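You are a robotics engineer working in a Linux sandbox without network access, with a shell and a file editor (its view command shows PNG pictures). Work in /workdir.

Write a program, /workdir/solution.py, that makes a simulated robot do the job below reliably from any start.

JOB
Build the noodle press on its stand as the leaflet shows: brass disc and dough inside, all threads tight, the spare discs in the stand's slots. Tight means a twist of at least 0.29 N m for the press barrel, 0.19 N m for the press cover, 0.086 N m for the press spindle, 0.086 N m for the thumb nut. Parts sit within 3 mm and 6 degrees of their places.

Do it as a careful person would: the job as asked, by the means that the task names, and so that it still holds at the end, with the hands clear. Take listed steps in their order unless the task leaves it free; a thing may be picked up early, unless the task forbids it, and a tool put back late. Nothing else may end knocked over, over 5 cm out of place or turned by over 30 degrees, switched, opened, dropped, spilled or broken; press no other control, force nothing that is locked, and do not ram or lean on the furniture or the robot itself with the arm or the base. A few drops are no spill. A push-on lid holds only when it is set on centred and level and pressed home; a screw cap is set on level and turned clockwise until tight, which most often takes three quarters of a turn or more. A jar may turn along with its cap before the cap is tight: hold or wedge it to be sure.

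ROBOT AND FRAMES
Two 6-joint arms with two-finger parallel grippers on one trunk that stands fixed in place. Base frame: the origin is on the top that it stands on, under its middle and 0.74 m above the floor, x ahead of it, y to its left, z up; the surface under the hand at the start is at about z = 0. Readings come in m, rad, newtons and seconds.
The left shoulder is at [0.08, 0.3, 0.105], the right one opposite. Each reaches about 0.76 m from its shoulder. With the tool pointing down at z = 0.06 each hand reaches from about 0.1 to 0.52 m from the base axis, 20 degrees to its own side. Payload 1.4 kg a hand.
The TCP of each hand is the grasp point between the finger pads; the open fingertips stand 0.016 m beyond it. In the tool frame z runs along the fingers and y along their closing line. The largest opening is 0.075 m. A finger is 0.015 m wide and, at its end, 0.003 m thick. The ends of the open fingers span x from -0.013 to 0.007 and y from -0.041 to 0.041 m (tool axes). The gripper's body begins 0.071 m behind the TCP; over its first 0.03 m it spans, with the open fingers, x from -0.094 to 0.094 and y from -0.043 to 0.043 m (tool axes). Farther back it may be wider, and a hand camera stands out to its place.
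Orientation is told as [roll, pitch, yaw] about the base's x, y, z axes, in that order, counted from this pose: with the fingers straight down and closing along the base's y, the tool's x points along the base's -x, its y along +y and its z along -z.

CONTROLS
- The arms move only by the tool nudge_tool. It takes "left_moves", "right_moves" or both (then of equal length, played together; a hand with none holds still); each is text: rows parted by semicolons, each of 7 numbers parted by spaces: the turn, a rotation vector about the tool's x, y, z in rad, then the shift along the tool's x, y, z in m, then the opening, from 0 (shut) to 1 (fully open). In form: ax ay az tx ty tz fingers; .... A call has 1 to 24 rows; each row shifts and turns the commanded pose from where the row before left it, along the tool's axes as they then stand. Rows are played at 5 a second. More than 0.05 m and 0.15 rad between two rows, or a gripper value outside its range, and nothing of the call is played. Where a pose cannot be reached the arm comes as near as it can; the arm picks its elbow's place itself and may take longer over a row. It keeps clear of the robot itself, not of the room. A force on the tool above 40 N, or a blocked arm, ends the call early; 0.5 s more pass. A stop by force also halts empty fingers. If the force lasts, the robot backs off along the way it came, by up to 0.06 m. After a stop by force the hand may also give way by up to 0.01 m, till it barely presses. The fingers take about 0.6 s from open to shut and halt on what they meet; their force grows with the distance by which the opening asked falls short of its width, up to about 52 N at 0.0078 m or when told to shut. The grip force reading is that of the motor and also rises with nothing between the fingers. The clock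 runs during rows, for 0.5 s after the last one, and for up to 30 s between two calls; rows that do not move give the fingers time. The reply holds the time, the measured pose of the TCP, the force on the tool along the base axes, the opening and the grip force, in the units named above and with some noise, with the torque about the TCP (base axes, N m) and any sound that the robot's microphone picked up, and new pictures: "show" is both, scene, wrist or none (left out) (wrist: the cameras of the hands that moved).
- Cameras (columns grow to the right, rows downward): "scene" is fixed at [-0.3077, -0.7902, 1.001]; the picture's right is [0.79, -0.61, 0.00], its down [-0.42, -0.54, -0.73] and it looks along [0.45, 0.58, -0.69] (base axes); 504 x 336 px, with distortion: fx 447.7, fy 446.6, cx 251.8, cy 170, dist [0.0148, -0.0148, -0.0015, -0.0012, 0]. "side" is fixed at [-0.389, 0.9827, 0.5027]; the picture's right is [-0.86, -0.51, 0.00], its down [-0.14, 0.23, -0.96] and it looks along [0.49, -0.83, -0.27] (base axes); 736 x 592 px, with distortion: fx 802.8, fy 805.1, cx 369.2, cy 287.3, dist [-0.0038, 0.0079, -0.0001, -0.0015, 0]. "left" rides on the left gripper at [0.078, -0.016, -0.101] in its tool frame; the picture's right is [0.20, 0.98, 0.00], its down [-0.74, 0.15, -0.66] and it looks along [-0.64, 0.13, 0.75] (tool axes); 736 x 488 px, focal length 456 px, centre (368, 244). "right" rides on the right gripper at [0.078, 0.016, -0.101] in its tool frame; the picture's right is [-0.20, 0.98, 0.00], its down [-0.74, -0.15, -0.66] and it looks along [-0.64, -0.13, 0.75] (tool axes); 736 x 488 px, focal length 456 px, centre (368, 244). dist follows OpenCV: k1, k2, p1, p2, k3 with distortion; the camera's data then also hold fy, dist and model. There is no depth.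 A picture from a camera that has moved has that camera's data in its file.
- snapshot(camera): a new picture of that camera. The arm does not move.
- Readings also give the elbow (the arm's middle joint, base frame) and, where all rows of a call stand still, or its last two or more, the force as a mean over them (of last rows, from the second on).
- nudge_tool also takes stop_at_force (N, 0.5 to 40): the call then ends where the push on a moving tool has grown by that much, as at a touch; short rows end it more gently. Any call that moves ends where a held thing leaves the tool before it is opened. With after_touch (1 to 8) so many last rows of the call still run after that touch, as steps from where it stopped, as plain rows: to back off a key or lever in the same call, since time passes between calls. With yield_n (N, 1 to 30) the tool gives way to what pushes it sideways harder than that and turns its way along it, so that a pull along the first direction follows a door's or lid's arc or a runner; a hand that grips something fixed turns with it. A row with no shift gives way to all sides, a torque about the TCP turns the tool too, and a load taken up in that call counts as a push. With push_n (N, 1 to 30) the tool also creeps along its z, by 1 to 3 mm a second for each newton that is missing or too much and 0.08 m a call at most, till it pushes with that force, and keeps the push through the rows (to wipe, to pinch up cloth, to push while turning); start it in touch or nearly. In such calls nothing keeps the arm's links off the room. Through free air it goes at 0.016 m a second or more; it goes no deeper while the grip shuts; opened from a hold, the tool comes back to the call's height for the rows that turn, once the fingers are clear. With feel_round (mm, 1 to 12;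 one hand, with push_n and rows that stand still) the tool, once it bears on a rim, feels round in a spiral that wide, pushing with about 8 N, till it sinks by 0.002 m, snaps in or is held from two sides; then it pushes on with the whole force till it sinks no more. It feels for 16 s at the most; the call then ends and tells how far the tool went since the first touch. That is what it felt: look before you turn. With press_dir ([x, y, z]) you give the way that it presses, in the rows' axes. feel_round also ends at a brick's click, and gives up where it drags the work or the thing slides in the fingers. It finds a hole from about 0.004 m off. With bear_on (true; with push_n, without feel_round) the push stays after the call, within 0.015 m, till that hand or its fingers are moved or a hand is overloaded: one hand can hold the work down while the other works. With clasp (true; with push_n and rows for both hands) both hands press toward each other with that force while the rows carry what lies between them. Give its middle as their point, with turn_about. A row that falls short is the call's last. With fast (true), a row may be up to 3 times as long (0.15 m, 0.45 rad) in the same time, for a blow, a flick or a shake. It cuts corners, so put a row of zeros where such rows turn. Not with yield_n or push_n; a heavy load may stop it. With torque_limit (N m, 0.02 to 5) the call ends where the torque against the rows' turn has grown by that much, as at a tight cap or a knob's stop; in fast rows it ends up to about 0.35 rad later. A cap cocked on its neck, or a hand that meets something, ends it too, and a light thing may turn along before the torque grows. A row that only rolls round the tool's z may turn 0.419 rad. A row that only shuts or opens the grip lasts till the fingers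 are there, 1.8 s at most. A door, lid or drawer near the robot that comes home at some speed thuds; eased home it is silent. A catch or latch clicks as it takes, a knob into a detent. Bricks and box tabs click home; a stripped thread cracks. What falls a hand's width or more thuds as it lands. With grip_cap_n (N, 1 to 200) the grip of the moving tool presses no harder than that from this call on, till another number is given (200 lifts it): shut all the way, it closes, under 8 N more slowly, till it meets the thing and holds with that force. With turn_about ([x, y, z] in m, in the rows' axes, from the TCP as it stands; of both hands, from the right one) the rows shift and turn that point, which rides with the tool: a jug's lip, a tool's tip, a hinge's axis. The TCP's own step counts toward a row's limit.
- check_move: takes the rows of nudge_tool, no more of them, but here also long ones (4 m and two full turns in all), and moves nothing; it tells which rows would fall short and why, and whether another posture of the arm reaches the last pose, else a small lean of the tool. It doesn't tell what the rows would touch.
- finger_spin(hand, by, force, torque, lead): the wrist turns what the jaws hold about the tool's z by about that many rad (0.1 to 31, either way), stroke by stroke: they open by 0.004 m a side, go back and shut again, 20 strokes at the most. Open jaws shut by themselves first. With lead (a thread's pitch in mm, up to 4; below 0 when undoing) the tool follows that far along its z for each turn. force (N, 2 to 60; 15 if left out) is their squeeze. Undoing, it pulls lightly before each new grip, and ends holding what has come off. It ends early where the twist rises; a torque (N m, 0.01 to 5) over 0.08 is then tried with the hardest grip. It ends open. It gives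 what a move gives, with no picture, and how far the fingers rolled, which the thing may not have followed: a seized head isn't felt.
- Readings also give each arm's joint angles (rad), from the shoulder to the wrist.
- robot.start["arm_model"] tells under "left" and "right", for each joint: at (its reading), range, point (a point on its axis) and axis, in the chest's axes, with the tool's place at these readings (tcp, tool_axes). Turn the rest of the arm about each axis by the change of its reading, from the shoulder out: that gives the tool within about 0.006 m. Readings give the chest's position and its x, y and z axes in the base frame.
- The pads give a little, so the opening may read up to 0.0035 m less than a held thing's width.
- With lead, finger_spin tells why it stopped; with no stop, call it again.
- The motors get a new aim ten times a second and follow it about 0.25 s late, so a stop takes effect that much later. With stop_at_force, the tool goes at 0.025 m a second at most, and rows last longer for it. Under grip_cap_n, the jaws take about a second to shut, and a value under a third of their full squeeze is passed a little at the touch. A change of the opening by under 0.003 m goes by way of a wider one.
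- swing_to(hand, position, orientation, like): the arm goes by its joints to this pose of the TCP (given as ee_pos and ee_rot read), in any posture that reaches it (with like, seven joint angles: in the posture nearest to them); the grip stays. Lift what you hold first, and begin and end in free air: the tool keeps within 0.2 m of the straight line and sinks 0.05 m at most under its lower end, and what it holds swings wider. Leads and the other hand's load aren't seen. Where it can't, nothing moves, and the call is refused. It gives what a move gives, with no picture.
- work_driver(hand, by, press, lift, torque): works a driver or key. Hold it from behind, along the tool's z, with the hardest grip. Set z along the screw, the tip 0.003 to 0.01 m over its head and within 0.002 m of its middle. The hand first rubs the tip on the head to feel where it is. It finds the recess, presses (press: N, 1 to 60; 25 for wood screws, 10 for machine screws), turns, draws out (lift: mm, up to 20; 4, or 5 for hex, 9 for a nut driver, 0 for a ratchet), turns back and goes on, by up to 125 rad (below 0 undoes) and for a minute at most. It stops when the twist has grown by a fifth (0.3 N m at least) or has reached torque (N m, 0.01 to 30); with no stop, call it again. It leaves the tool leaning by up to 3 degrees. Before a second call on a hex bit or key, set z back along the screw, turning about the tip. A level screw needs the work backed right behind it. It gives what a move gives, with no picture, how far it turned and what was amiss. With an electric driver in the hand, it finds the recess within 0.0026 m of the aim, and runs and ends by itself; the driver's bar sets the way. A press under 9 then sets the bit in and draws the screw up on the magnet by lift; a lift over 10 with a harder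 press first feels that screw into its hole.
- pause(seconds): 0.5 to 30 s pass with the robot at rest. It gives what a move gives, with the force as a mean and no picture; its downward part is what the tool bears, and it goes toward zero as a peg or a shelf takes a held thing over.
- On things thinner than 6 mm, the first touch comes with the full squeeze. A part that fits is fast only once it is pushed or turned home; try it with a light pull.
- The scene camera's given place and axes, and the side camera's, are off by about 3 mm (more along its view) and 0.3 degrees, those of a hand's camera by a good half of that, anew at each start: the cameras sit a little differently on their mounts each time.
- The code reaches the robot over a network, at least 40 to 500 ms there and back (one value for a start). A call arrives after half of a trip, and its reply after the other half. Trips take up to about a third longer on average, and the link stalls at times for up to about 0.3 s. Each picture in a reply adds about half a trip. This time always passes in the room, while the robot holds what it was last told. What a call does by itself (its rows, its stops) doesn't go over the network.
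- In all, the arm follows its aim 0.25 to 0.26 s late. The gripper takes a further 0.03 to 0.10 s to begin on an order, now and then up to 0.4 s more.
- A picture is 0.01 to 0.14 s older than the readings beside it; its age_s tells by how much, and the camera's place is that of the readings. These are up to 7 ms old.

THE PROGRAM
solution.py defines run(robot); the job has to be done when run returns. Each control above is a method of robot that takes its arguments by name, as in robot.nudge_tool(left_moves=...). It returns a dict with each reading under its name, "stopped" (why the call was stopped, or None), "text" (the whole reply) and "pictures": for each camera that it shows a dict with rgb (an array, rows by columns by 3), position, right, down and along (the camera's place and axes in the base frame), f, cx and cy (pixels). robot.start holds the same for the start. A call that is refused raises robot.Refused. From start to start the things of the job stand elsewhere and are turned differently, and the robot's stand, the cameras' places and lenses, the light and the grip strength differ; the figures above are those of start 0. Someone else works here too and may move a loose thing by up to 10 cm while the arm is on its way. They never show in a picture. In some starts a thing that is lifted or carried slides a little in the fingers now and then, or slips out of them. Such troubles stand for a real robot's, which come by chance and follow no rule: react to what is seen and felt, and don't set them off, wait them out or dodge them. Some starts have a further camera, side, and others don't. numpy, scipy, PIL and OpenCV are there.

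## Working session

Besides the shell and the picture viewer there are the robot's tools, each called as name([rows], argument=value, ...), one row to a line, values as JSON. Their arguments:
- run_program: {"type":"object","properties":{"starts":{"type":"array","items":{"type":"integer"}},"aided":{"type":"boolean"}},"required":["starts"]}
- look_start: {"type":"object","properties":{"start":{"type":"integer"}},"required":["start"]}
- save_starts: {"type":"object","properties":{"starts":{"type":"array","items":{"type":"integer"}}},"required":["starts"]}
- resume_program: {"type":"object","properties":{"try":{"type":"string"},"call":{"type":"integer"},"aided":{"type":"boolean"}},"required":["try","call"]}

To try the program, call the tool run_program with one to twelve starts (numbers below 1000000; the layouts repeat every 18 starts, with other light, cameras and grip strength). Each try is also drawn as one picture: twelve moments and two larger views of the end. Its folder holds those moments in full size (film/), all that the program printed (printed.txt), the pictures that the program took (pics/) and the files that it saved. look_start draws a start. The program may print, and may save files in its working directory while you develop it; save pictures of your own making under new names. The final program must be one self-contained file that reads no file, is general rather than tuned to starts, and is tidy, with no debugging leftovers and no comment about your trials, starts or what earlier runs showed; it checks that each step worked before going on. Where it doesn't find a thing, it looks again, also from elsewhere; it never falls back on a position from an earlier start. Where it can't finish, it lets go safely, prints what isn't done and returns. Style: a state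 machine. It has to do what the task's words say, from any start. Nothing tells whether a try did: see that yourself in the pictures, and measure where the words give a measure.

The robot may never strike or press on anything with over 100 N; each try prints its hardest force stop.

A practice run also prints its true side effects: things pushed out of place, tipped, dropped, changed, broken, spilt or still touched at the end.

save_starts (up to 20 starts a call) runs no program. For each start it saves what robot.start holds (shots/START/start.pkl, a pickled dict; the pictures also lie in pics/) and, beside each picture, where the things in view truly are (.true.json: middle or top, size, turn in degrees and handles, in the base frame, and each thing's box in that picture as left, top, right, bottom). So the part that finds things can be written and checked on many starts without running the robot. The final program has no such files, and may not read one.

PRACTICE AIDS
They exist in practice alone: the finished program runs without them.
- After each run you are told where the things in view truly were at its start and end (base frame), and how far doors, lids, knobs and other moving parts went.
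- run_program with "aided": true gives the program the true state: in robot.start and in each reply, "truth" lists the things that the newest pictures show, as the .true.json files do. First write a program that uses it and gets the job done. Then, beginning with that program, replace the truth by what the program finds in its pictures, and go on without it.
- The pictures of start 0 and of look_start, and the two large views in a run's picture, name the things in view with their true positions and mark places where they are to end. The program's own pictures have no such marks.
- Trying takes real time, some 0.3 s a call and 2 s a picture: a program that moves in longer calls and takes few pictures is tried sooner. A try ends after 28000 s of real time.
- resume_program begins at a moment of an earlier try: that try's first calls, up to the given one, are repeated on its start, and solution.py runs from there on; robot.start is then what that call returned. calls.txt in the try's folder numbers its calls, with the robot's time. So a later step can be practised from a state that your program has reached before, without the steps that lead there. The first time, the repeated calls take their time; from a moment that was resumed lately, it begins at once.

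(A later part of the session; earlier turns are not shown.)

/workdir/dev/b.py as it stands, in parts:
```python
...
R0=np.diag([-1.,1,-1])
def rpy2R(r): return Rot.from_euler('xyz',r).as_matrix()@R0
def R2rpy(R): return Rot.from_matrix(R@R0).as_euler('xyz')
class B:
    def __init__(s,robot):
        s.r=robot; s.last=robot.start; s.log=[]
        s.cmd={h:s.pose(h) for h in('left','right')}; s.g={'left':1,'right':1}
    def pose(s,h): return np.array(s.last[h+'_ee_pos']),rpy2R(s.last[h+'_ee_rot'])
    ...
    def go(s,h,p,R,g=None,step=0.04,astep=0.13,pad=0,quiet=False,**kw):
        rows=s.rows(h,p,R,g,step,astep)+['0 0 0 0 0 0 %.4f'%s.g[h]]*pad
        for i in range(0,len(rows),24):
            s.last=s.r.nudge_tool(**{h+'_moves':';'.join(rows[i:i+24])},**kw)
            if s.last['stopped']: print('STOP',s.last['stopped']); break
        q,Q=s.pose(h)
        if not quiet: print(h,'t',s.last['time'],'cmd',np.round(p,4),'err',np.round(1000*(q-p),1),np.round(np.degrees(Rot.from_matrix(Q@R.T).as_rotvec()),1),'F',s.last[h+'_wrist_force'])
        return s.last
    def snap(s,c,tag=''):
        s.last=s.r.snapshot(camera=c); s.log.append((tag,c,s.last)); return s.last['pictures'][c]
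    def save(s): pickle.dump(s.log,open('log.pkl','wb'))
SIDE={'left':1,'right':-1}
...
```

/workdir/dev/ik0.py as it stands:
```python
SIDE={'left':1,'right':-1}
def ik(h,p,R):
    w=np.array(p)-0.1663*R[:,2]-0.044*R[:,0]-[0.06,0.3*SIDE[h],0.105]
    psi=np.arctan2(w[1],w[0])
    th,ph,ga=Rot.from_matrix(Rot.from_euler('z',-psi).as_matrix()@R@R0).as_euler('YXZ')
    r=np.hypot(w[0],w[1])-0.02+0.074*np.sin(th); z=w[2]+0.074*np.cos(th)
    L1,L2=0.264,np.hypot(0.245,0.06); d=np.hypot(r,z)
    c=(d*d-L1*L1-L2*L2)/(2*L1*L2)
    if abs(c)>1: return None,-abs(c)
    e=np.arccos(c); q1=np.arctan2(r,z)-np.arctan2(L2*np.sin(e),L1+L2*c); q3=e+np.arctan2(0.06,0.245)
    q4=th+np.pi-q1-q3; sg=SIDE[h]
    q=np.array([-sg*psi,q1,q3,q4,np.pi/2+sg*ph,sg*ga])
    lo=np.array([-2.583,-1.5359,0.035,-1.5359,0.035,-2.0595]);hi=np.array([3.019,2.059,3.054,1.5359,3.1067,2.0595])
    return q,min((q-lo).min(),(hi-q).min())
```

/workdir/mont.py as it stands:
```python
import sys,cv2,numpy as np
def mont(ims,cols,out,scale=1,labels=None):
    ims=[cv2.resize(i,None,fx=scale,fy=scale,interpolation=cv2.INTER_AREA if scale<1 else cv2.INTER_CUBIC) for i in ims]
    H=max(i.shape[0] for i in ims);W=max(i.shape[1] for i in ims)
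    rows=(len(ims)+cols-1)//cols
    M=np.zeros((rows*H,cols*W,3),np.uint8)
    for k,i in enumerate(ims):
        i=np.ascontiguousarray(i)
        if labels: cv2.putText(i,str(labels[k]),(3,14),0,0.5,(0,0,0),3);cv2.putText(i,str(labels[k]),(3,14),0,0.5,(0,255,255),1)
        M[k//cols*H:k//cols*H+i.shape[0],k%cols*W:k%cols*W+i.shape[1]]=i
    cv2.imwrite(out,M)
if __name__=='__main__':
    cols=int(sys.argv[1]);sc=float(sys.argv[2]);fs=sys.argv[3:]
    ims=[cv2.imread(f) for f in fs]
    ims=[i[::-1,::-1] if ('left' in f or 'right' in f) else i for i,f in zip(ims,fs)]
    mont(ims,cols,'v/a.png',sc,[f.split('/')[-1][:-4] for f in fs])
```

View /workdir/v/a.png

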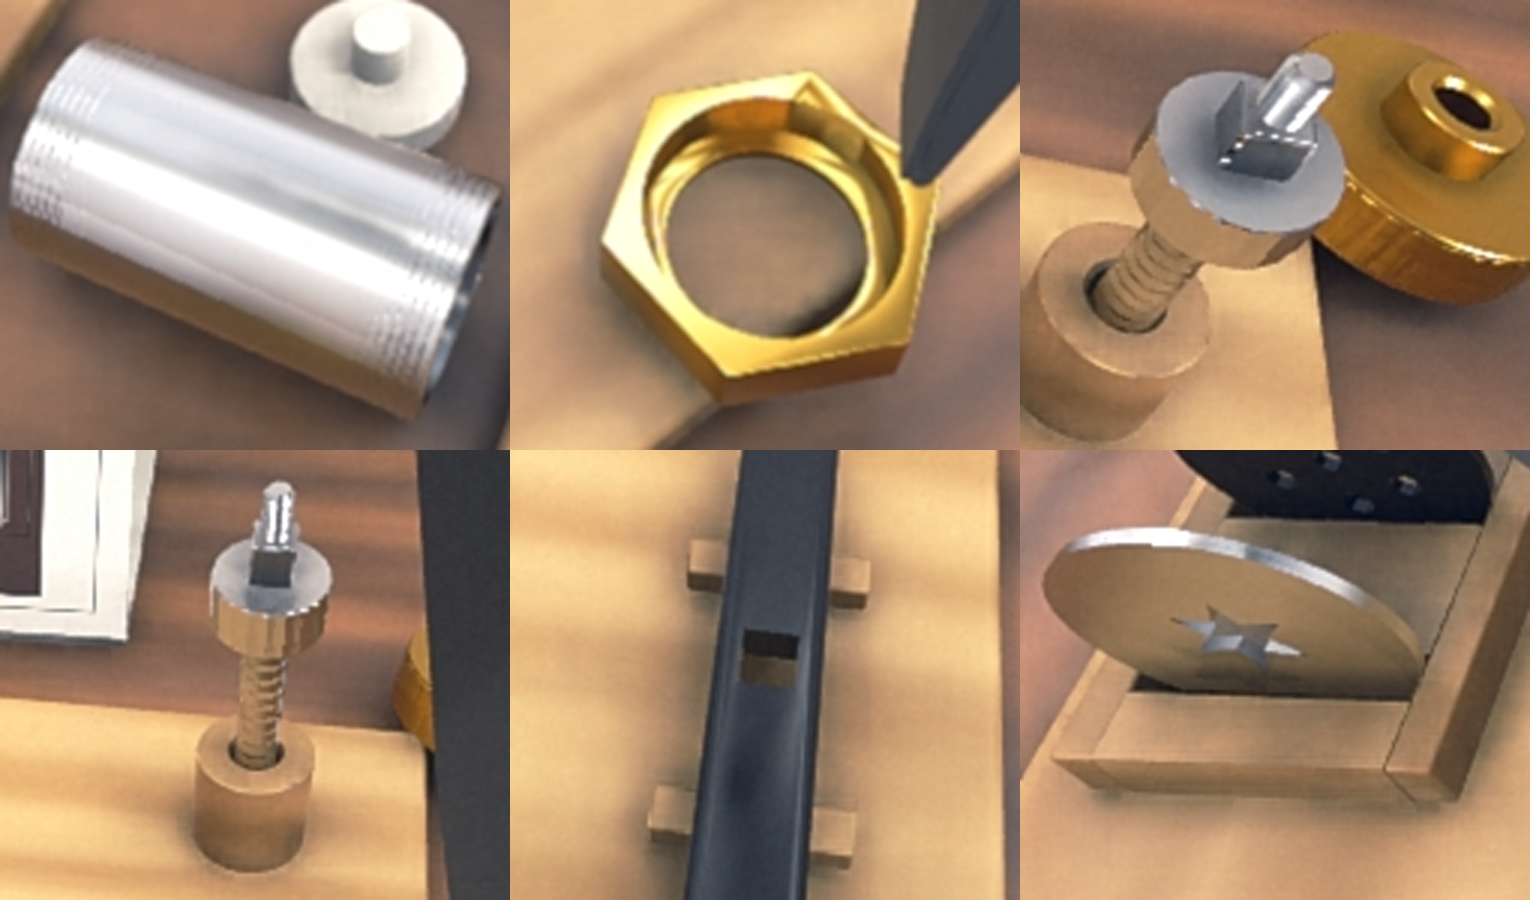

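```bash
cd /workdir; python3 - <<'E'
s=open('dev/base0.py').read()
s=s.replace("s.last=s.r.snapshot(camera=c); s.log.append((tag,c,s.last)); return s.last['pictures'][c]",
"r=s.r.snapshot(camera=c); s.log.append(dict(tag=tag,hand=c,pic=r['pictures'][c],truth=r.get('truth'),read={k:v for k,v in s.last.items() if k not in('pictures','truth')},cmd=s.cmd.get(c))); return r['pictures'][c]")
s=s.replace("        q,Q=s.pose(h)\n","        q,Q=s.pose(h); s.moves.append((h,np.array(p),R,{k:v for k,v in s.last.items() if k.startswith(h) or k=='time'}))\n").replace("s.log=[]","s.log=[]; s.moves=[]").replace("pickle.dump(s.log,open('log.pkl','wb'))","pickle.dump((s.log,s.moves),open('log.pkl','wb'))")
open('dev/base0.py','w').write(s)
E
cat dev/base0.py dev/ik0.py > dev/b.py; cat dev/b.py > solution.py; cat >> solution.py <<'E'
def polar(h,r,a,z): return np.array([0.06+r*np.cos(a),0.3*SIDE[h]+r*np.sin(a),z])
def pathok(b,h,p,R):
    p0,Ra=b.cmd[h]; rv=Rot.from_matrix(Ra.T@R).as_rotvec()
    return all(ik(h,p0+(p-p0)*t,Ra@Rot.from_rotvec(rv*t).as_matrix())[1]>0.03 for t in np.linspace(0,1,12))
def run(robot):
    b=B(robot); rng=np.random.default_rng(1)
    for h in('left','right'):
        sg=SIDE[h]
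        b.go(h,b.cmd[h][0]+[0,0,0.06],rpy2R([0,-0.3,0]),quiet=True)
        b.go(h,polar(h,0.25,sg*0.2,0.25),rpy2R([0,-0.8,sg*0.2]),quiet=True)
        for g in(1,0.75,0.5,0.25,0,1):
            b.go(h,*b.cmd[h],g=g,pad=3,quiet=True); b.snap(h,'fing')
        n=0
        while n<36:
            r=rng.uniform(0.15,0.38);a=rng.uniform(-65,-25);z=rng.uniform(0.15 if h=='right' else 0.12,0.22);pit=rng.uniform(-5,28);yaw=rng.uniform(-1,1)*(35 if r<0.3 else 85);ro=rng.uniform(-10,10)
            p=polar(h,r,np.radians(sg*a),z);R=rpy2R(np.radians([ro,-pit,sg*(a+yaw)]))
            if not pathok(b,h,p,R): continue
            c=p+R@[0.078,-0.016*sg,-0.101]; d=R.T@(np.array([0.33,0,0.04])-c)
            u=d@[0.2*sg,0.98,0];v=d@[-0.74,0.15*sg,-0.66];w=d@[-0.64,0.13*sg,0.75]
            if abs(u/w)>0.45 or not -0.35<v/w<0.2: continue
            b.go(h,p,R,pad=2,quiet=True); b.snap(h,'cal'); n+=1
            if n%6==0:
                for k in range(4):
                    p2=p+rng.normal(0,0.004,3);R2=Rot.from_rotvec(rng.normal(0,0.012,3)).as_matrix()@R
                    if pathok(b,h,p2,R2): b.go(h,p2,R2,pad=1,quiet=True); b.snap(h,'small')
        p,R=polar(h,0.2,sg*0.3,0.2),rpy2R([0,-0.5,sg*0.3]); print(pathok(b,h,p,R)); b.go(h,p,R)
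    b.save()
E
```

```text
(no output)
```

run_program(starts=[12,30], aided=true)

```text
start 12: the program ran to its end; ended at 287 s after 270 calls; force stops 0; side effects: none; picture: runs/006_start12/film.png
truly, at the start (base frame, m): six-sided ring middle [0.176, 0.132, 0.02], turned -86.0 degrees; brass disc middle [0.3, 0.165, 0.021], turned -90.0 degrees; steel disc middle [0.201, -0.03, 0.035], turned 180.0 degrees; copper disc middle [0.201, 0.03, 0.035], turned 180.0 degrees; black disc middle [0.201, 0.0, 0.035], turned 180.0 degrees; dough roll middle [0.236, 0.354, 0.028], turned -145.0 degrees; piston middle [0.371, 0.35, 0.012], turned 178.0 degrees; cross handle middle [0.245, -0.255, 0.025], turned 0.0 degrees; press barrel middle [0.317, 0.357, 0.024], turned -2.0 degrees; press cover middle [0.435, -0.32, 0.019], turned -36.0 degrees; press spindle middle [0.375, -0.255, 0.064], turned -90.0 degrees; thumb nut middle [0.142, -0.186, 0.01], turned 79.0 degrees; egg pakoda middle [0.394, 0.471, 0.025], turned -60.0 degrees; red chutney pot middle [0.478, 0.471, 0.026], turned -90.0 degrees; egg pakoda middle [0.318, 0.471, 0.025], turned 160.0 degrees; platter middle [0.4, 0.51, 0.006], turned -90.0 degrees
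truly, at the end (base frame, m): six-sided ring middle [0.176, 0.132, 0.02], turned -86.0 degrees; brass disc middle [0.3, 0.165, 0.021], turned -90.0 degrees; steel disc middle [0.201, -0.03, 0.035], turned 180.0 degrees; copper disc middle [0.201, 0.03, 0.035], turned 180.0 degrees; black disc middle [0.201, 0.0, 0.035], turned 180.0 degrees; dough roll middle [0.236, 0.354, 0.028], turned -145.0 degrees; piston middle [0.371, 0.35, 0.012], turned 178.0 degrees; cross handle middle [0.245, -0.255, 0.025], turned 0.0 degrees; press barrel middle [0.317, 0.357, 0.024], turned -2.0 degrees; press cover middle [0.435, -0.32, 0.019], turned -36.0 degrees; press spindle middle [0.375, -0.255, 0.064], turned -90.0 degrees; thumb nut middle [0.142, -0.186, 0.01], turned 79.0 degrees; egg pakoda middle [0.318, 0.471, 0.025], turned 160.0 degrees; egg pakoda middle [0.394, 0.471, 0.025], turned -60.0 degrees; egg pakoda middle [0.318, 0.549, 0.025], turned 90.0 degrees; platter middle [0.4, 0.51, 0.006], turned -90.0 degrees
True
left t 147.1 cmd [0.2511 0.3591 0.2   ] err [-4.2 -1.7 -2.8] [-0.   0.6 -0.4] F [-0.8, -0.7, -2.2]
True
right t 287.1 cmd [ 0.2511 -0.3591  0.2   ] err [-4.2  3.9 -0.5] [ 0.1 -0.1  0.9] F [-1.1, 2.1, -2.8]

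start 30: the program ran to its end; ended at 306 s after 270 calls; force stops 0; side effects: none; picture: runs/006_start30/film.png
truly, at the start (base frame, m): six-sided ring middle [0.176, 0.132, 0.02], turned -86.0 degrees; brass disc middle [0.3, 0.165, 0.021], turned -90.0 degrees; steel disc middle [0.201, -0.03, 0.035], turned 180.0 degrees; copper disc middle [0.201, 0.03, 0.035], turned 180.0 degrees; black disc middle [0.201, 0.0, 0.035], turned 180.0 degrees; dough roll middle [0.236, 0.354, 0.028], turned -145.0 degrees; piston middle [0.371, 0.35, 0.012], turned 178.0 degrees; cross handle middle [0.245, -0.255, 0.025], turned 0.0 degrees; press barrel middle [0.317, 0.357, 0.024], turned -2.0 degrees; press cover middle [0.435, -0.32, 0.019], turned -36.0 degrees; press spindle middle [0.375, -0.255, 0.064], turned -90.0 degrees; thumb nut middle [0.142, -0.186, 0.01], turned 79.0 degrees; egg pakoda middle [0.394, 0.471, 0.025], turned -60.0 degrees; red chutney pot middle [0.478, 0.471, 0.026], turned -90.0 degrees; egg pakoda middle [0.318, 0.471, 0.025], turned 160.0 degrees; platter middle [0.4, 0.51, 0.006], turned -90.0 degrees
truly, at the end (base frame, m): six-sided ring middle [0.176, 0.132, 0.02], turned -86.0 degrees; brass disc middle [0.3, 0.165, 0.021], turned -90.0 degrees; steel disc middle [0.201, -0.03, 0.035], turned 180.0 degrees; copper disc middle [0.201, 0.03, 0.035], turned 180.0 degrees; black disc middle [0.201, 0.0, 0.035], turned 180.0 degrees; dough roll middle [0.236, 0.354, 0.028], turned -145.0 degrees; piston middle [0.371, 0.35, 0.012], turned 178.0 degrees; cross handle middle [0.245, -0.255, 0.025], turned 0.0 degrees; press barrel middle [0.317, 0.357, 0.024], turned -2.0 degrees; press cover middle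 [0.435, -0.32, 0.019], turned -36.0 degrees; press spindle middle [0.375, -0.255, 0.064], turned -90.0 degrees; egg pakoda middle [0.318, 0.471, 0.025], turned 160.0 degrees; egg pakoda middle [0.394, 0.471, 0.025], turned -60.0 degrees; egg pakoda middle [0.318, 0.549, 0.025], turned 90.0 degrees; platter middle [0.4, 0.51, 0.006], turned -90.0 degrees; egg pakoda middle [0.394, 0.549, 0.025], turned -130.0 degrees
True
left t 156.5 cmd [0.2511 0.3591 0.2   ] err [-3.9 -3.7 -4.6] [-0.2  0.9 -0.3] F [-0.1, -0.9, -1.4]
True
right t 305.6 cmd [ 0.2511 -0.3591  0.2   ] err [-1.4  1.9 -0.9] [-0.2  0.5  1. ] F [-0.6, 1.1, -3.3]
```

```bash
cd /workdir; ls runs; du -sh runs; df -h . | tail -1
```

```text
002_start0
003_start0
004_start12
005_start12
006_start12
006_start30
519M	runs
/dev/vda        252G  2.0G   80G   3% /
```

```bash
cd /workdir/dev; cat > fr.py <<'E'
from b import *
np.set_printoptions(precision=1,suppress=True,linewidth=170)
def jac(h,q,p,R):
    # numeric: dq/dx -> J
    q0=ik(h,p,R)[0];M=[]
    for i in range(6):
        d=np.zeros(6);d[i]=1e-5
        M.append((ik(h,p+d[:3],Rot.from_rotvec(d[3:]).as_matrix()@R)[0]-q0)/1e-5)
    return np.linalg.inv(np.array(M).T)
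for run in('006_start12','006_start30'):
  log,mv=pickle.load(open(f'../runs/{run}/log.pkl','rb'))
  for h in('left','right'):
    M=[m for m in mv if m[0]==h]
    qc=np.array([ik(h,m[1],m[2])[0] for m in M]);q=np.array([np.delete(m[3][h+'_joint angles'],2) for m in M])
    tau=np.array([jac(h,None,m[1],m[2]).T@np.r_[m[3][h+'_wrist_force'],m[3][h+'_torque']] for m in M])
    e=(qc-q)[1:];d=np.diff(qc,axis=0);tau=tau[1:]
    print(run,h)
    for j in range(6):
        big=abs(d[:,j])>0.05
        k=np.polyfit(e[:,j],tau[:,j],1)
        print(' j',j,'pos %.1f+-%.1f neg %.1f+-%.1f'%tuple(1000*f(e[big&(s*d[:,j]>0),j]) for s in(1,-1) for f in(np.mean,np.std)),' tau=%.1f*e+%.2f res %.3f'%(*k,np.std(tau[:,j]-np.polyval(k,e[:,j]))))
    if h=='left' and run[-2:]=='12':
        for i in range(8,30): print(1000*d[i],1000*e[i],1000*(q[i+1]-q[i]))
E
python3 fr.py
```

```text
006_start12 left
 j 0 pos 6.9+-4.0 neg -5.1+-2.6  tau=-21.9*e+0.00 res 0.173
 j 1 pos 8.3+-3.5 neg -8.2+-6.0  tau=17.6*e+0.09 res 0.227
 j 2 pos 10.1+-7.2 neg -8.2+-5.7  tau=-60.9*e+0.19 res 0.504
 j 3 pos 6.6+-4.8 neg -6.9+-3.6  tau=36.9*e+0.03 res 0.433
 j 4 pos 7.5+-3.1 neg -3.4+-2.3  tau=12.7*e+-0.01 res 0.144
 j 5 pos 11.0+-3.6 neg -4.3+-4.3  tau=-6.5*e+0.02 res 0.063
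[ 152.7  499.6 -627.9   98.5  151.6 -454.2] [  3.8   8.5 -10.6  12.8   3.7  -8.6] [ 157.  495. -625.   93.  146. -450.]
[ 414.  -471.9  494.6 -167.   179.  1122.3] [ 7.9 -3.4  1.9 -5.2  9.7 14.6] [ 410. -460.  482. -149.  173. 1099.]
[-153.9  206.8 -307.3  217.4 -124.9 -169.2] [ -5.   15.4 -22.4  15.2  -2.3  -4.6] [-141.  188. -283.  197. -113. -150.]
[-379.9 -566.6  529.4 -142.5 -111.8 -356.7] [-9.9 -1.2  4.  -9.3 -7.  -9.3] [-375. -550.  503. -118. -107. -352.]
[ 513.9   62.  -106.3   60.   200.4  776.7] [ 7.   4.8 -3.4  0.6  4.4 12.4] [497.  56. -99.  50. 189. 755.]
[ 13.8 -14.9   6.8  -5.7  12.6  12.7] [ 11.8 -10.2   5.5  -5.    8.   12.1] [ 9.  0. -2.  0.  9. 13.]
[-15.2   0.3  -9.5   9.4 -18.1   4. ] [ 1.6 -2.8 -4.   4.4 -1.1 16.1] [-5. -7.  0.  0. -9.  0.]
[  6.6  34.4 -23.1  10.3  -2.  -12.6] [  8.2   8.6 -11.1   8.6   3.8   5.5] [  0.  23. -16.   6.  -7.  -2.]
[ 26.7 -21.1  32.   -7.3  13.5   7.2] [10.9 -3.5  4.9  1.3 10.3  9.6] [24. -9. 16.  0.  7.  3.]
[-485.5  -78.   223.3 -122.  -161.7 -324.3] [ 0.4 -4.5 10.2 -6.7  0.6  0.3] [-475.  -77.  218. -114. -152. -315.]
[ 329.6  671.2 -565.1   77.3   20.6  283.3] [ 3.   9.7 -5.   0.7  0.2  8.7] [ 327.  657. -550.   70.   21.  275.]
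[-483.8  -27.7 -107.6  162.8 -110.6 -534.3] [ -9.8   5.   -6.6   6.5  -5.4 -14.6] [-471.  -23. -106.  157. -105. -511.]
[ 517.5 -431.5  579.5 -126.2   66.3  -91.9] [  7.7 -10.5  13.   -7.8   4.9   0.5] [ 500. -416.  560. -112.   56. -107.]
[-277.   510.4 -414.6  -25.7 -240.7 -703.4] [ -6.2  17.9 -14.6   2.6  -5.8  -6.9] [-263.  482. -387.  -36. -230. -696.]
[-261.6 -397.4  339.2 -264.7   91.6  832.5] [ -2.8 -11.4  10.6  -9.2   7.8  13.7] [-265. -368.  314. -253.   78.  812.]
[ -7.1 -36.   41.1 -19.4  -9.6  -9.1] [  1.   -9.4   9.7 -10.6   1.1   6.6] [-11. -38.  42. -18.  -3.  -2.]
[ -3.3  53.5 -53.9   1.  -11.3  17.4] [-0.3  8.1 -9.2 -7.5 -4.2  9.9] [ -2.  36. -35.  -2.  -6.  14.]
[24.7 -8.5  0.1 28.5 37.  26.6] [ 3.4 -0.4 -7.1  5.   4.8 12.5] [21.  0. -2. 16. 28. 24.]
[ -8.6  -1.6   8.7 -13.6 -15.6 -29.3] [-2.2 -2.   1.6 -8.7 -7.7 -6.8] [ -3.   0.   0.   0.  -3. -10.]
[ 258.1 -224.   106.6  349.7  -36.9 -465.5] [16.9 -3.   9.2  4.   4.3  0.6] [ 239. -223.   99.  337.  -49. -473.]
[ 136.1  428.7 -518.5   12.3  368.3  981.7] [  8.   12.7 -16.3  11.3   4.6  12.3] [ 145.  413. -493.    5.  368.  970.]
[ 158.2  106.   -95.3   69.8  -64.9 -866.5] [ 9.1  9.6 -9.6  9.1 -1.3  2.8] [ 157.  109. -102.   72.  -59. -857.]
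006_start12 right
 j 0 pos 4.6+-3.4 neg -8.0+-3.3  tau=-24.0*e+-0.04 res 0.155
 j 1 pos 10.4+-5.1 neg -6.5+-6.8  tau=18.0*e+0.02 res 0.215
 j 2 pos 7.0+-5.5 neg -13.5+-8.3  tau=-57.8*e+-0.07 res 0.464
 j 3 pos 9.7+-5.9 neg -6.9+-8.0  tau=14.9*e+0.06 res 0.449
 j 4 pos 4.4+-2.7 neg -7.3+-2.6  tau=4.1*e+-0.00 res 0.151
 j 5 pos 4.2+-3.5 neg -7.0+-3.0  tau=-7.4*e+-0.01 res 0.061
006_start30 left
 j 0 pos 6.6+-5.0 neg -5.9+-5.4  tau=-17.6*e+0.03 res 0.204
 j 1 pos 9.2+-4.4 neg -7.9+-9.1  tau=15.9*e+0.08 res 0.253
 j 2 pos 8.5+-10.8 neg -10.3+-7.6  tau=-55.3*e+0.06 res 0.576
 j 3 pos 9.9+-5.3 neg -6.5+-8.0  tau=35.2*e+-0.01 res 0.425
 j 4 pos 7.6+-3.3 neg -5.8+-3.5  tau=9.2*e+-0.03 res 0.159
 j 5 pos 10.2+-5.6 neg -6.2+-5.5  tau=-4.8*e+0.03 res 0.072
006_start30 right
 j 0 pos 5.6+-5.3 neg -5.6+-5.3  tau=-18.3*e+0.03 res 0.182
 j 1 pos 8.6+-5.4 neg -9.0+-7.3  tau=20.4*e+0.08 res 0.206
 j 2 pos 11.6+-8.4 neg -12.9+-6.7  tau=-47.4*e+0.11 res 0.436
 j 3 pos 8.5+-6.9 neg -8.5+-8.2  tau=17.2*e+0.05 res 0.422
 j 4 pos 5.0+-1.9 neg -5.8+-3.9  tau=3.2*e+-0.01 res 0.169
 j 5 pos 7.2+-5.7 neg -7.4+-5.5  tau=-4.0*e+0.01 res 0.067
```

```bash
cd /workdir; cat >> dev/ik0.py <<'E'
def fk(h,q):
    sg=SIDE[h]; E=lambda a,v:Rot.from_euler(a,v).as_matrix()
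    R=E('z',-sg*q[0]); p=np.array([0.06,0.3*sg,0.105])+R@[0.02,0,0]
    R=R@E('y',q[1]); p=p+R@[0,0,0.264]
    R=R@E('y',q[2]-np.pi/2); p=p+R@[0.245,0,0.06]
    R=R@E('y',q[3]-np.pi/2); p=p+R@[0,0,-0.074]
    R=R@E('x',sg*(q[4]-np.pi/2))@E('z',sg*q[5])@R0
    return p+R@[0.044,0,0.1663],R
E
cat dev/base0.py dev/ik0.py > dev/b.py; cat dev/b.py > solution.py; cat >> solution.py <<'E'
np.set_printoptions(precision=1,suppress=True,linewidth=170)
def run(robot):
    b=B(robot); h='left'
    def show(tag):
        r=b.last; q=ik(h,*b.pose(h))[0]; qc=ik(h,*b.cmd[h])[0]
        print('%-7s'%tag,r['time'],'e',1000*(qc-q),'q',1000*(q-q0),'dp',1000*(b.pose(h)[0]-b.cmd[h][0]),r[h+'_wrist_force'],r[h+'_torque'])
    q0=ik(h,[0.35,0.1,0.15],rpy2R([0,-0.3,-0.6]))[0]
    b.go(h,*fk(h,q0),quiet=True); show('move')
    for i in range(4): b.last=robot.pause(seconds=0.5); show('pause')
    b.last=robot.pause(seconds=5); show('pause5')
    for i in range(2): b.go(h,*b.cmd[h],quiet=True); show('zero')
    for k in [1,2,3,4,5,6,7,8,7,6,5,4,3,2,1,0]:
        b.go(h,*fk(h,q0+0.004*k),quiet=True,pad=1); show('st%d'%k)
    for sg in(1,-1):
        b.go(h,*fk(h,q0+0.1*sg*np.array([1,1,-1,1,1,1])),quiet=True)
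        b.go(h,*fk(h,q0),quiet=True,step=0.005,astep=0.015,pad=1); show('slow')
    for sg in(1,-1):
        b.go(h,*fk(h,q0+0.1*sg*np.array([1,1,-1,1,1,1])),quiet=True)
        rows=b.rows(h,*fk(h,q0))
        for i,a in enumerate([20,17,14,12,10,8,6,4,0]):
            rows+=b.rows(h,*fk(h,q0-sg*0.001*a*(-1)**i*np.array([1,1,-1,1,1,1])))+b.rows(h,*b.cmd[h])
        b.last=robot.nudge_tool(left_moves=';'.join(rows)); show('dither')
    p,R=fk(h,q0+0.1*np.array([1,1,-1,1,1,1]))
    for p,R in((p,R),fk(h,q0)):
        b.last=robot.swing_to(hand=h,position=list(p),orientation=list(R2rpy(R))); b.cmd[h]=(p,R); show('swing')
E
```

```text
(no output)
```

run_program(starts=[12])

```text
start 12: the program ran to its end; ended at 53 s after 34 calls; force stops 0; side effects: none; picture: runs/007_start12/film.png
truly, at the start (base frame, m): six-sided ring middle [0.176, 0.132, 0.02], turned -86.0 degrees; brass disc middle [0.3, 0.165, 0.021], turned -90.0 degrees; steel disc middle [0.201, -0.03, 0.035], turned 180.0 degrees; copper disc middle [0.201, 0.03, 0.035], turned 180.0 degrees; black disc middle [0.201, 0.0, 0.035], turned 180.0 degrees; dough roll middle [0.236, 0.354, 0.028], turned -145.0 degrees; piston middle [0.371, 0.35, 0.012], turned 178.0 degrees; cross handle middle [0.245, -0.255, 0.025], turned 0.0 degrees; press barrel middle [0.317, 0.357, 0.024], turned -2.0 degrees; press cover middle [0.435, -0.32, 0.019], turned -36.0 degrees; press spindle middle [0.375, -0.255, 0.064], turned -90.0 degrees; thumb nut middle [0.142, -0.186, 0.01], turned 79.0 degrees; egg pakoda middle [0.394, 0.471, 0.025], turned -60.0 degrees; red chutney pot middle [0.478, 0.471, 0.026], turned -90.0 degrees; egg pakoda middle [0.318, 0.471, 0.025], turned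 160.0 degrees; platter middle [0.4, 0.51, 0.006], turned -90.0 degrees
truly, at the end (base frame, m): six-sided ring middle [0.176, 0.132, 0.02], turned -86.0 degrees; brass disc middle [0.3, 0.165, 0.021], turned -90.0 degrees; steel disc middle [0.201, -0.03, 0.035], turned 180.0 degrees; copper disc middle [0.201, 0.03, 0.035], turned 180.0 degrees; black disc middle [0.201, 0.0, 0.035], turned 180.0 degrees; dough roll middle [0.236, 0.354, 0.028], turned -145.0 degrees; piston middle [0.371, 0.35, 0.012], turned 178.0 degrees; cross handle middle [0.245, -0.255, 0.025], turned 0.0 degrees; press barrel middle [0.317, 0.357, 0.024], turned -2.0 degrees; press cover middle [0.435, -0.32, 0.019], turned -36.0 degrees; press spindle middle [0.375, -0.255, 0.064], turned -90.0 degrees; thumb nut middle [0.142, -0.186, 0.01], turned 79.0 degrees; press stand middle [0.33, -0.02, 0.031], turned -90.0 degrees; bamboo parts board middle [0.29, 0.0, 0.02], turned -90.0 degrees; noodle press leaflet middle [0.546, 0.0, 0.133], turned -88.0 degrees; egg pakoda middle [0.318, 0.471, 0.025], turned 160.0 degrees
 7.6 7.  4.8] q [14.7 12.2 12.7 12.4 13.  15.2] dp [ 3.1 -1.2  4.6] [-1.3, 1.0, -0.8] [-0.04, -0.04, 0.01]
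st6     21.3 e [6.8 8.5 9.  7.2 8.9 7.3] q [17.2 15.5 15.  16.8 15.1 16.7] dp [ 3.5 -1.1  5.2] [0.6, 0.4, 1.0] [-0.03, 0.0, -0.02]
st7     22.4 e [ 3.4 10.4  8.8  5.4  6.6  5. ] q [24.6 17.6 19.2 22.6 21.4 23. ] dp [ 2.6 -1.5  5.7] [0.5, 0.9, 0.4] [-0.02, -0.05, -0.03]
st8     23.5 e [ 5.8  9.  11.2  5.3 10.8  8.4] q [26.2 23.  20.8 26.7 21.2 23.6] dp [ 3.2 -1.7  5.8] [0.0, -0.2, 1.4] [-0.05, 0.0, -0.02]
st7     24.7 e [ 2.6  3.4  8.5 -1.4  7.   5.2] q [25.4 24.6 19.5 29.4 21.  22.8] dp [ 1.2 -0.9  3.3] [-0.7, 1.0, 1.3] [0.0, 0.03, 0.0]
st6     25.8 e [ 0.1  0.3  4.2 -5.   2.9  0.6] q [23.9 23.7 19.8 29.  21.1 23.4] dp [-0.5 -0.2  1.1] [0.6, 0.1, -0.4] [0.02, 0.0, -0.02]
st5     26.9 e [-2.1 -2.9 -0.  -8.5 -1.  -2.5] q [22.1 22.9 20.  28.5 21.  22.5] dp [-2.   0.6 -1.1] [-1.3, 0.4, -0.8] [0.01, 0.0, 0.0]
st4     28.1 e [-4.4 -6.3 -3.5 -6.6 -5.  -5.8] q [20.4 22.3 19.5 22.6 21.  21.8] dp [-2.3  0.5 -3.1] [0.2, -0.4, 0.2] [0.03, 0.04, 0.0]
st3     29.2 e [-6.6 -9.3 -5.9 -8.3 -8.9 -9. ] q [18.6 21.3 17.9 20.3 20.9 21. ] dp [-3.1  0.8 -4.7] [-0.5, -0.5, -2.1] [0.05, 0.01, 0.01]
st2     30.3 e [ -2.9 -13.9  -5.1 -11.2  -1.5  -2.6] q [10.9 21.9 13.1 19.2  9.5 10.6] dp [-3.2  1.2 -6.1] [-0.6, 0.0, -1.5] [0.05, 0.03, -0.01]
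st1     31.5 e [ -4.5 -12.2  -8.   -5.9  -3.3  -5.2] q [ 8.5 16.2 12.   9.9  7.3  9.2] dp [-2.9  0.5 -6.4] [-1.0, 0.7, -0.7] [0.07, -0.01, 0.02]
st0     32.6 e [ -6.4 -14.   -6.   -8.   -7.1  -4.2] q [ 6.4 14.   6.   8.   7.1  4.2] dp [-2.9  0.5 -6.5] [0.3, -1.0, 0.4] [0.06, 0.02, 0.03]
slow    36.2 e [ -8.1 -15.3  11.4 -10.1  -6.9  -6.8] q [  8.1  15.3 -11.4  10.1   6.9   6.8] dp [-0.6 -2.  -2.2] [2.6, -2.8, 1.9] [0.03, 0.05, 0.03]
slow    39.9 e [  6.2  12.  -13.5  10.5   5.8   5.9] q [ -6.2 -12.   13.5 -10.5  -5.8  -5.9] dp [0.1 1.7 0.5] [-1.2, 2.6, -2.0] [-0.02, -0.02, -0.04]
dither  45.4 e [ 0.5  0.6  1.  -3.7 -1.3  2.4] q [-0.5 -0.6 -1.   3.7  1.3 -2.4] dp [-0.3  0.8  0.4] [-1.1, 1.3, -0.7] [-0.01, 0.03, -0.03]
dither  50.8 e [ 1.3  4.3  0.3 -0.6 -1.6  1.2] q [-1.3 -4.3 -0.3  0.6  1.6 -1.2] dp [0.2 0.8 1.5] [0.7, 0.1, 1.0] [0.02, 0.01, 0.02]
swing   51.8 e [  7.3  10.9 -13.7   9.9   8.7   8. ] q [ 92.7  89.1 -86.3  90.1  91.3  92. ] dp [0.2 1.8 0.1] [-0.6, 1.8, -1.1] [-0.06, 0.0, -0.07]
swing   52.8 e [ -5.3 -12.8  10.9 -10.2  -4.3  -8. ] q [  5.3  12.8 -10.9  10.2   4.3   8. ] dp [-0.5 -1.5 -1.5] [3.2, -3.9, 3.2] [0.01, 0.03, 0.06]
```

```bash
cd /workdir; head -16 runs/007_start12/printed.txt
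```

```text
move    2.0 e [ 9.6 -8.3 -1.2 -4.4 10.  -7.1] q [ -9.6   8.3   1.2   4.4 -10.    7.1] dp [ 0.   1.7 -3.2] [0.5, -0.8, -0.3] [0.0, 0.05, 0.02]
pause   3.2 e [ 7.9 -8.4 -1.1 -4.4 10.1 -6.8] q [ -7.9   8.4   1.1   4.4 -10.1   6.8] dp [-0.3  1.2 -3.2] [2.2, -0.2, 0.3] [0.02, 0.05, -0.02]
pause   4.4 e [ 7.9 -8.5 -0.6 -4.8 10.1 -6.8] q [ -7.9   8.5   0.6   4.8 -10.1   6.8] dp [-0.3  1.2 -3.1] [0.5, -0.4, 0.2] [0.01, 0.03, 0.03]
pause   5.7 e [ 7.9 -8.5 -0.6 -4.8 10.1 -6.8] q [ -7.9   8.5   0.6   4.8 -10.1   6.8] dp [-0.3  1.2 -3.1] [2.4, -0.2, 0.3] [-0.01, 0.04, 0.01]
pause   6.9 e [ 8.  -8.5 -0.6 -4.8 10.6 -4.8] q [ -8.    8.5   0.6   4.8 -10.6   4.8] dp [-0.3  1.2 -3.1] [1.4, -1.2, 0.1] [0.0, 0.04, 0.05]
pause5  12.6 e [ 7.9 -9.   0.1 -5.  10.6 -4.9] q [ -7.9   9.   -0.1   5.  -10.6   4.9] dp [-0.2  1.1 -3.1] [0.6, -0.6, 0.9] [0.0, 0.05, -0.01]
zero    13.5 e [ 7.9 -9.   0.1 -5.  10.6 -4.9] q [ -7.9   9.   -0.1   5.  -10.6   4.9] dp [-0.2  1.1 -3.1] [1.1, -0.9, 0.0] [0.0, 0.05, 0.03]
zero    14.5 e [ 6.9 -7.1 -2.5 -2.3  8.3 -5.8] q [-6.9  7.1  2.5  2.3 -8.3  5.8] dp [-0.2  1.1 -3.1] [1.1, -0.9, 0.5] [0.01, 0.02, 0.02]
st1     15.6 e [11.2 -3.7  2.   0.8 13.4 -1.5] q [-7.2  7.7  2.   3.2 -9.4  5.5] dp [ 1.6  0.9 -0.7] [0.4, -0.5, 0.8] [-0.02, 0.0, 0.02]
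st2     16.7 e [ 9.2 -0.7  6.5  4.2 13.1  1.5] q [-1.2  8.7  1.5  3.8 -5.1  6.5] dp [ 2.7 -0.5  1.7] [1.7, 0.2, 1.2] [0.04, 0.01, 0.02]
st3     17.9 e [5.4 2.4 3.3 7.2 7.  4.6] q [6.6 9.6 8.7 4.8 5.  7.4] dp [ 2.5 -0.6  1.9] [-0.1, 0.8, -0.9] [-0.02, -0.03, -0.05]
st4     19.0 e [3.7 7.1 5.5 5.3 3.9 8. ] q [12.3  8.9 10.5 10.7 12.1  8. ] dp [ 2.4 -0.5  3.9] [0.1, 1.2, 1.0] [-0.04, 0.01, -0.04]
st5     20.1 e [5.3 7.8 7.3 7.6 7.  4.8] q [14.7 12.2 12.7 12.4 13.  15.2] dp [ 3.1 -1.2  4.6] [-1.3, 1.0, -0.8] [-0.04, -0.04, 0.01]
st6     21.3 e [6.8 8.5 9.  7.2 8.9 7.3] q [17.2 15.5 15.  16.8 15.1 16.7] dp [ 3.5 -1.1  5.2] [0.6, 0.4, 1.0] [-0.03, 0.0, -0.02]
st7     22.4 e [ 3.4 10.4  8.8  5.4  6.6  5. ] q [24.6 17.6 19.2 22.6 21.4 23. ] dp [ 2.6 -1.5  5.7] [0.5, 0.9, 0.4] [-0.02, -0.05, -0.03]
st8     23.5 e [ 5.8  9.  11.2  5.3 10.8  8.4] q [26.2 23.  20.8 26.7 21.2 23.6] dp [ 3.2 -1.7  5.8] [0.0, -0.2, 1.4] [-0.05, 0.0, -0.02]
```

```bash
cd /workdir; python3 -c "
from mont import *
import pickle
log,_=pickle.load(open('runs/006_start12/log.pkl','rb'))
F=[l for l in log if l['tag']=='fing']
print([l['read'][l['hand']+'_grip_width'] for l in F])
ims=[]
for i in(0,2,4,6):
    im=F[i]['pic']['rgb'][:,:,::-1].copy()
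    im=(255*(im/255.)**0.7).astype(np.uint8)
    for x in range(0,736,50): cv2.line(im,(x,0),(x,487),(0,200,0),1) if x%100==0 else None; cv2.putText(im,str(x),(x,10),0,0.35,(0,0,255))
    for y in range(0,488,50): cv2.line(im,(0,y),(735,y),(0,200,0),1) if y%100==0 else None; cv2.putText(im,str(y),(0,y),0,0.35,(0,0,255))
    ims.append(im)
mont(ims,2,'v/a.png',1)
"
```

```text
[0.0751, 0.0561, 0.0381, 0.019, 0.0, 0.0748, 0.0751, 0.0561, 0.0381, 0.019, 0.0, 0.0751]
```

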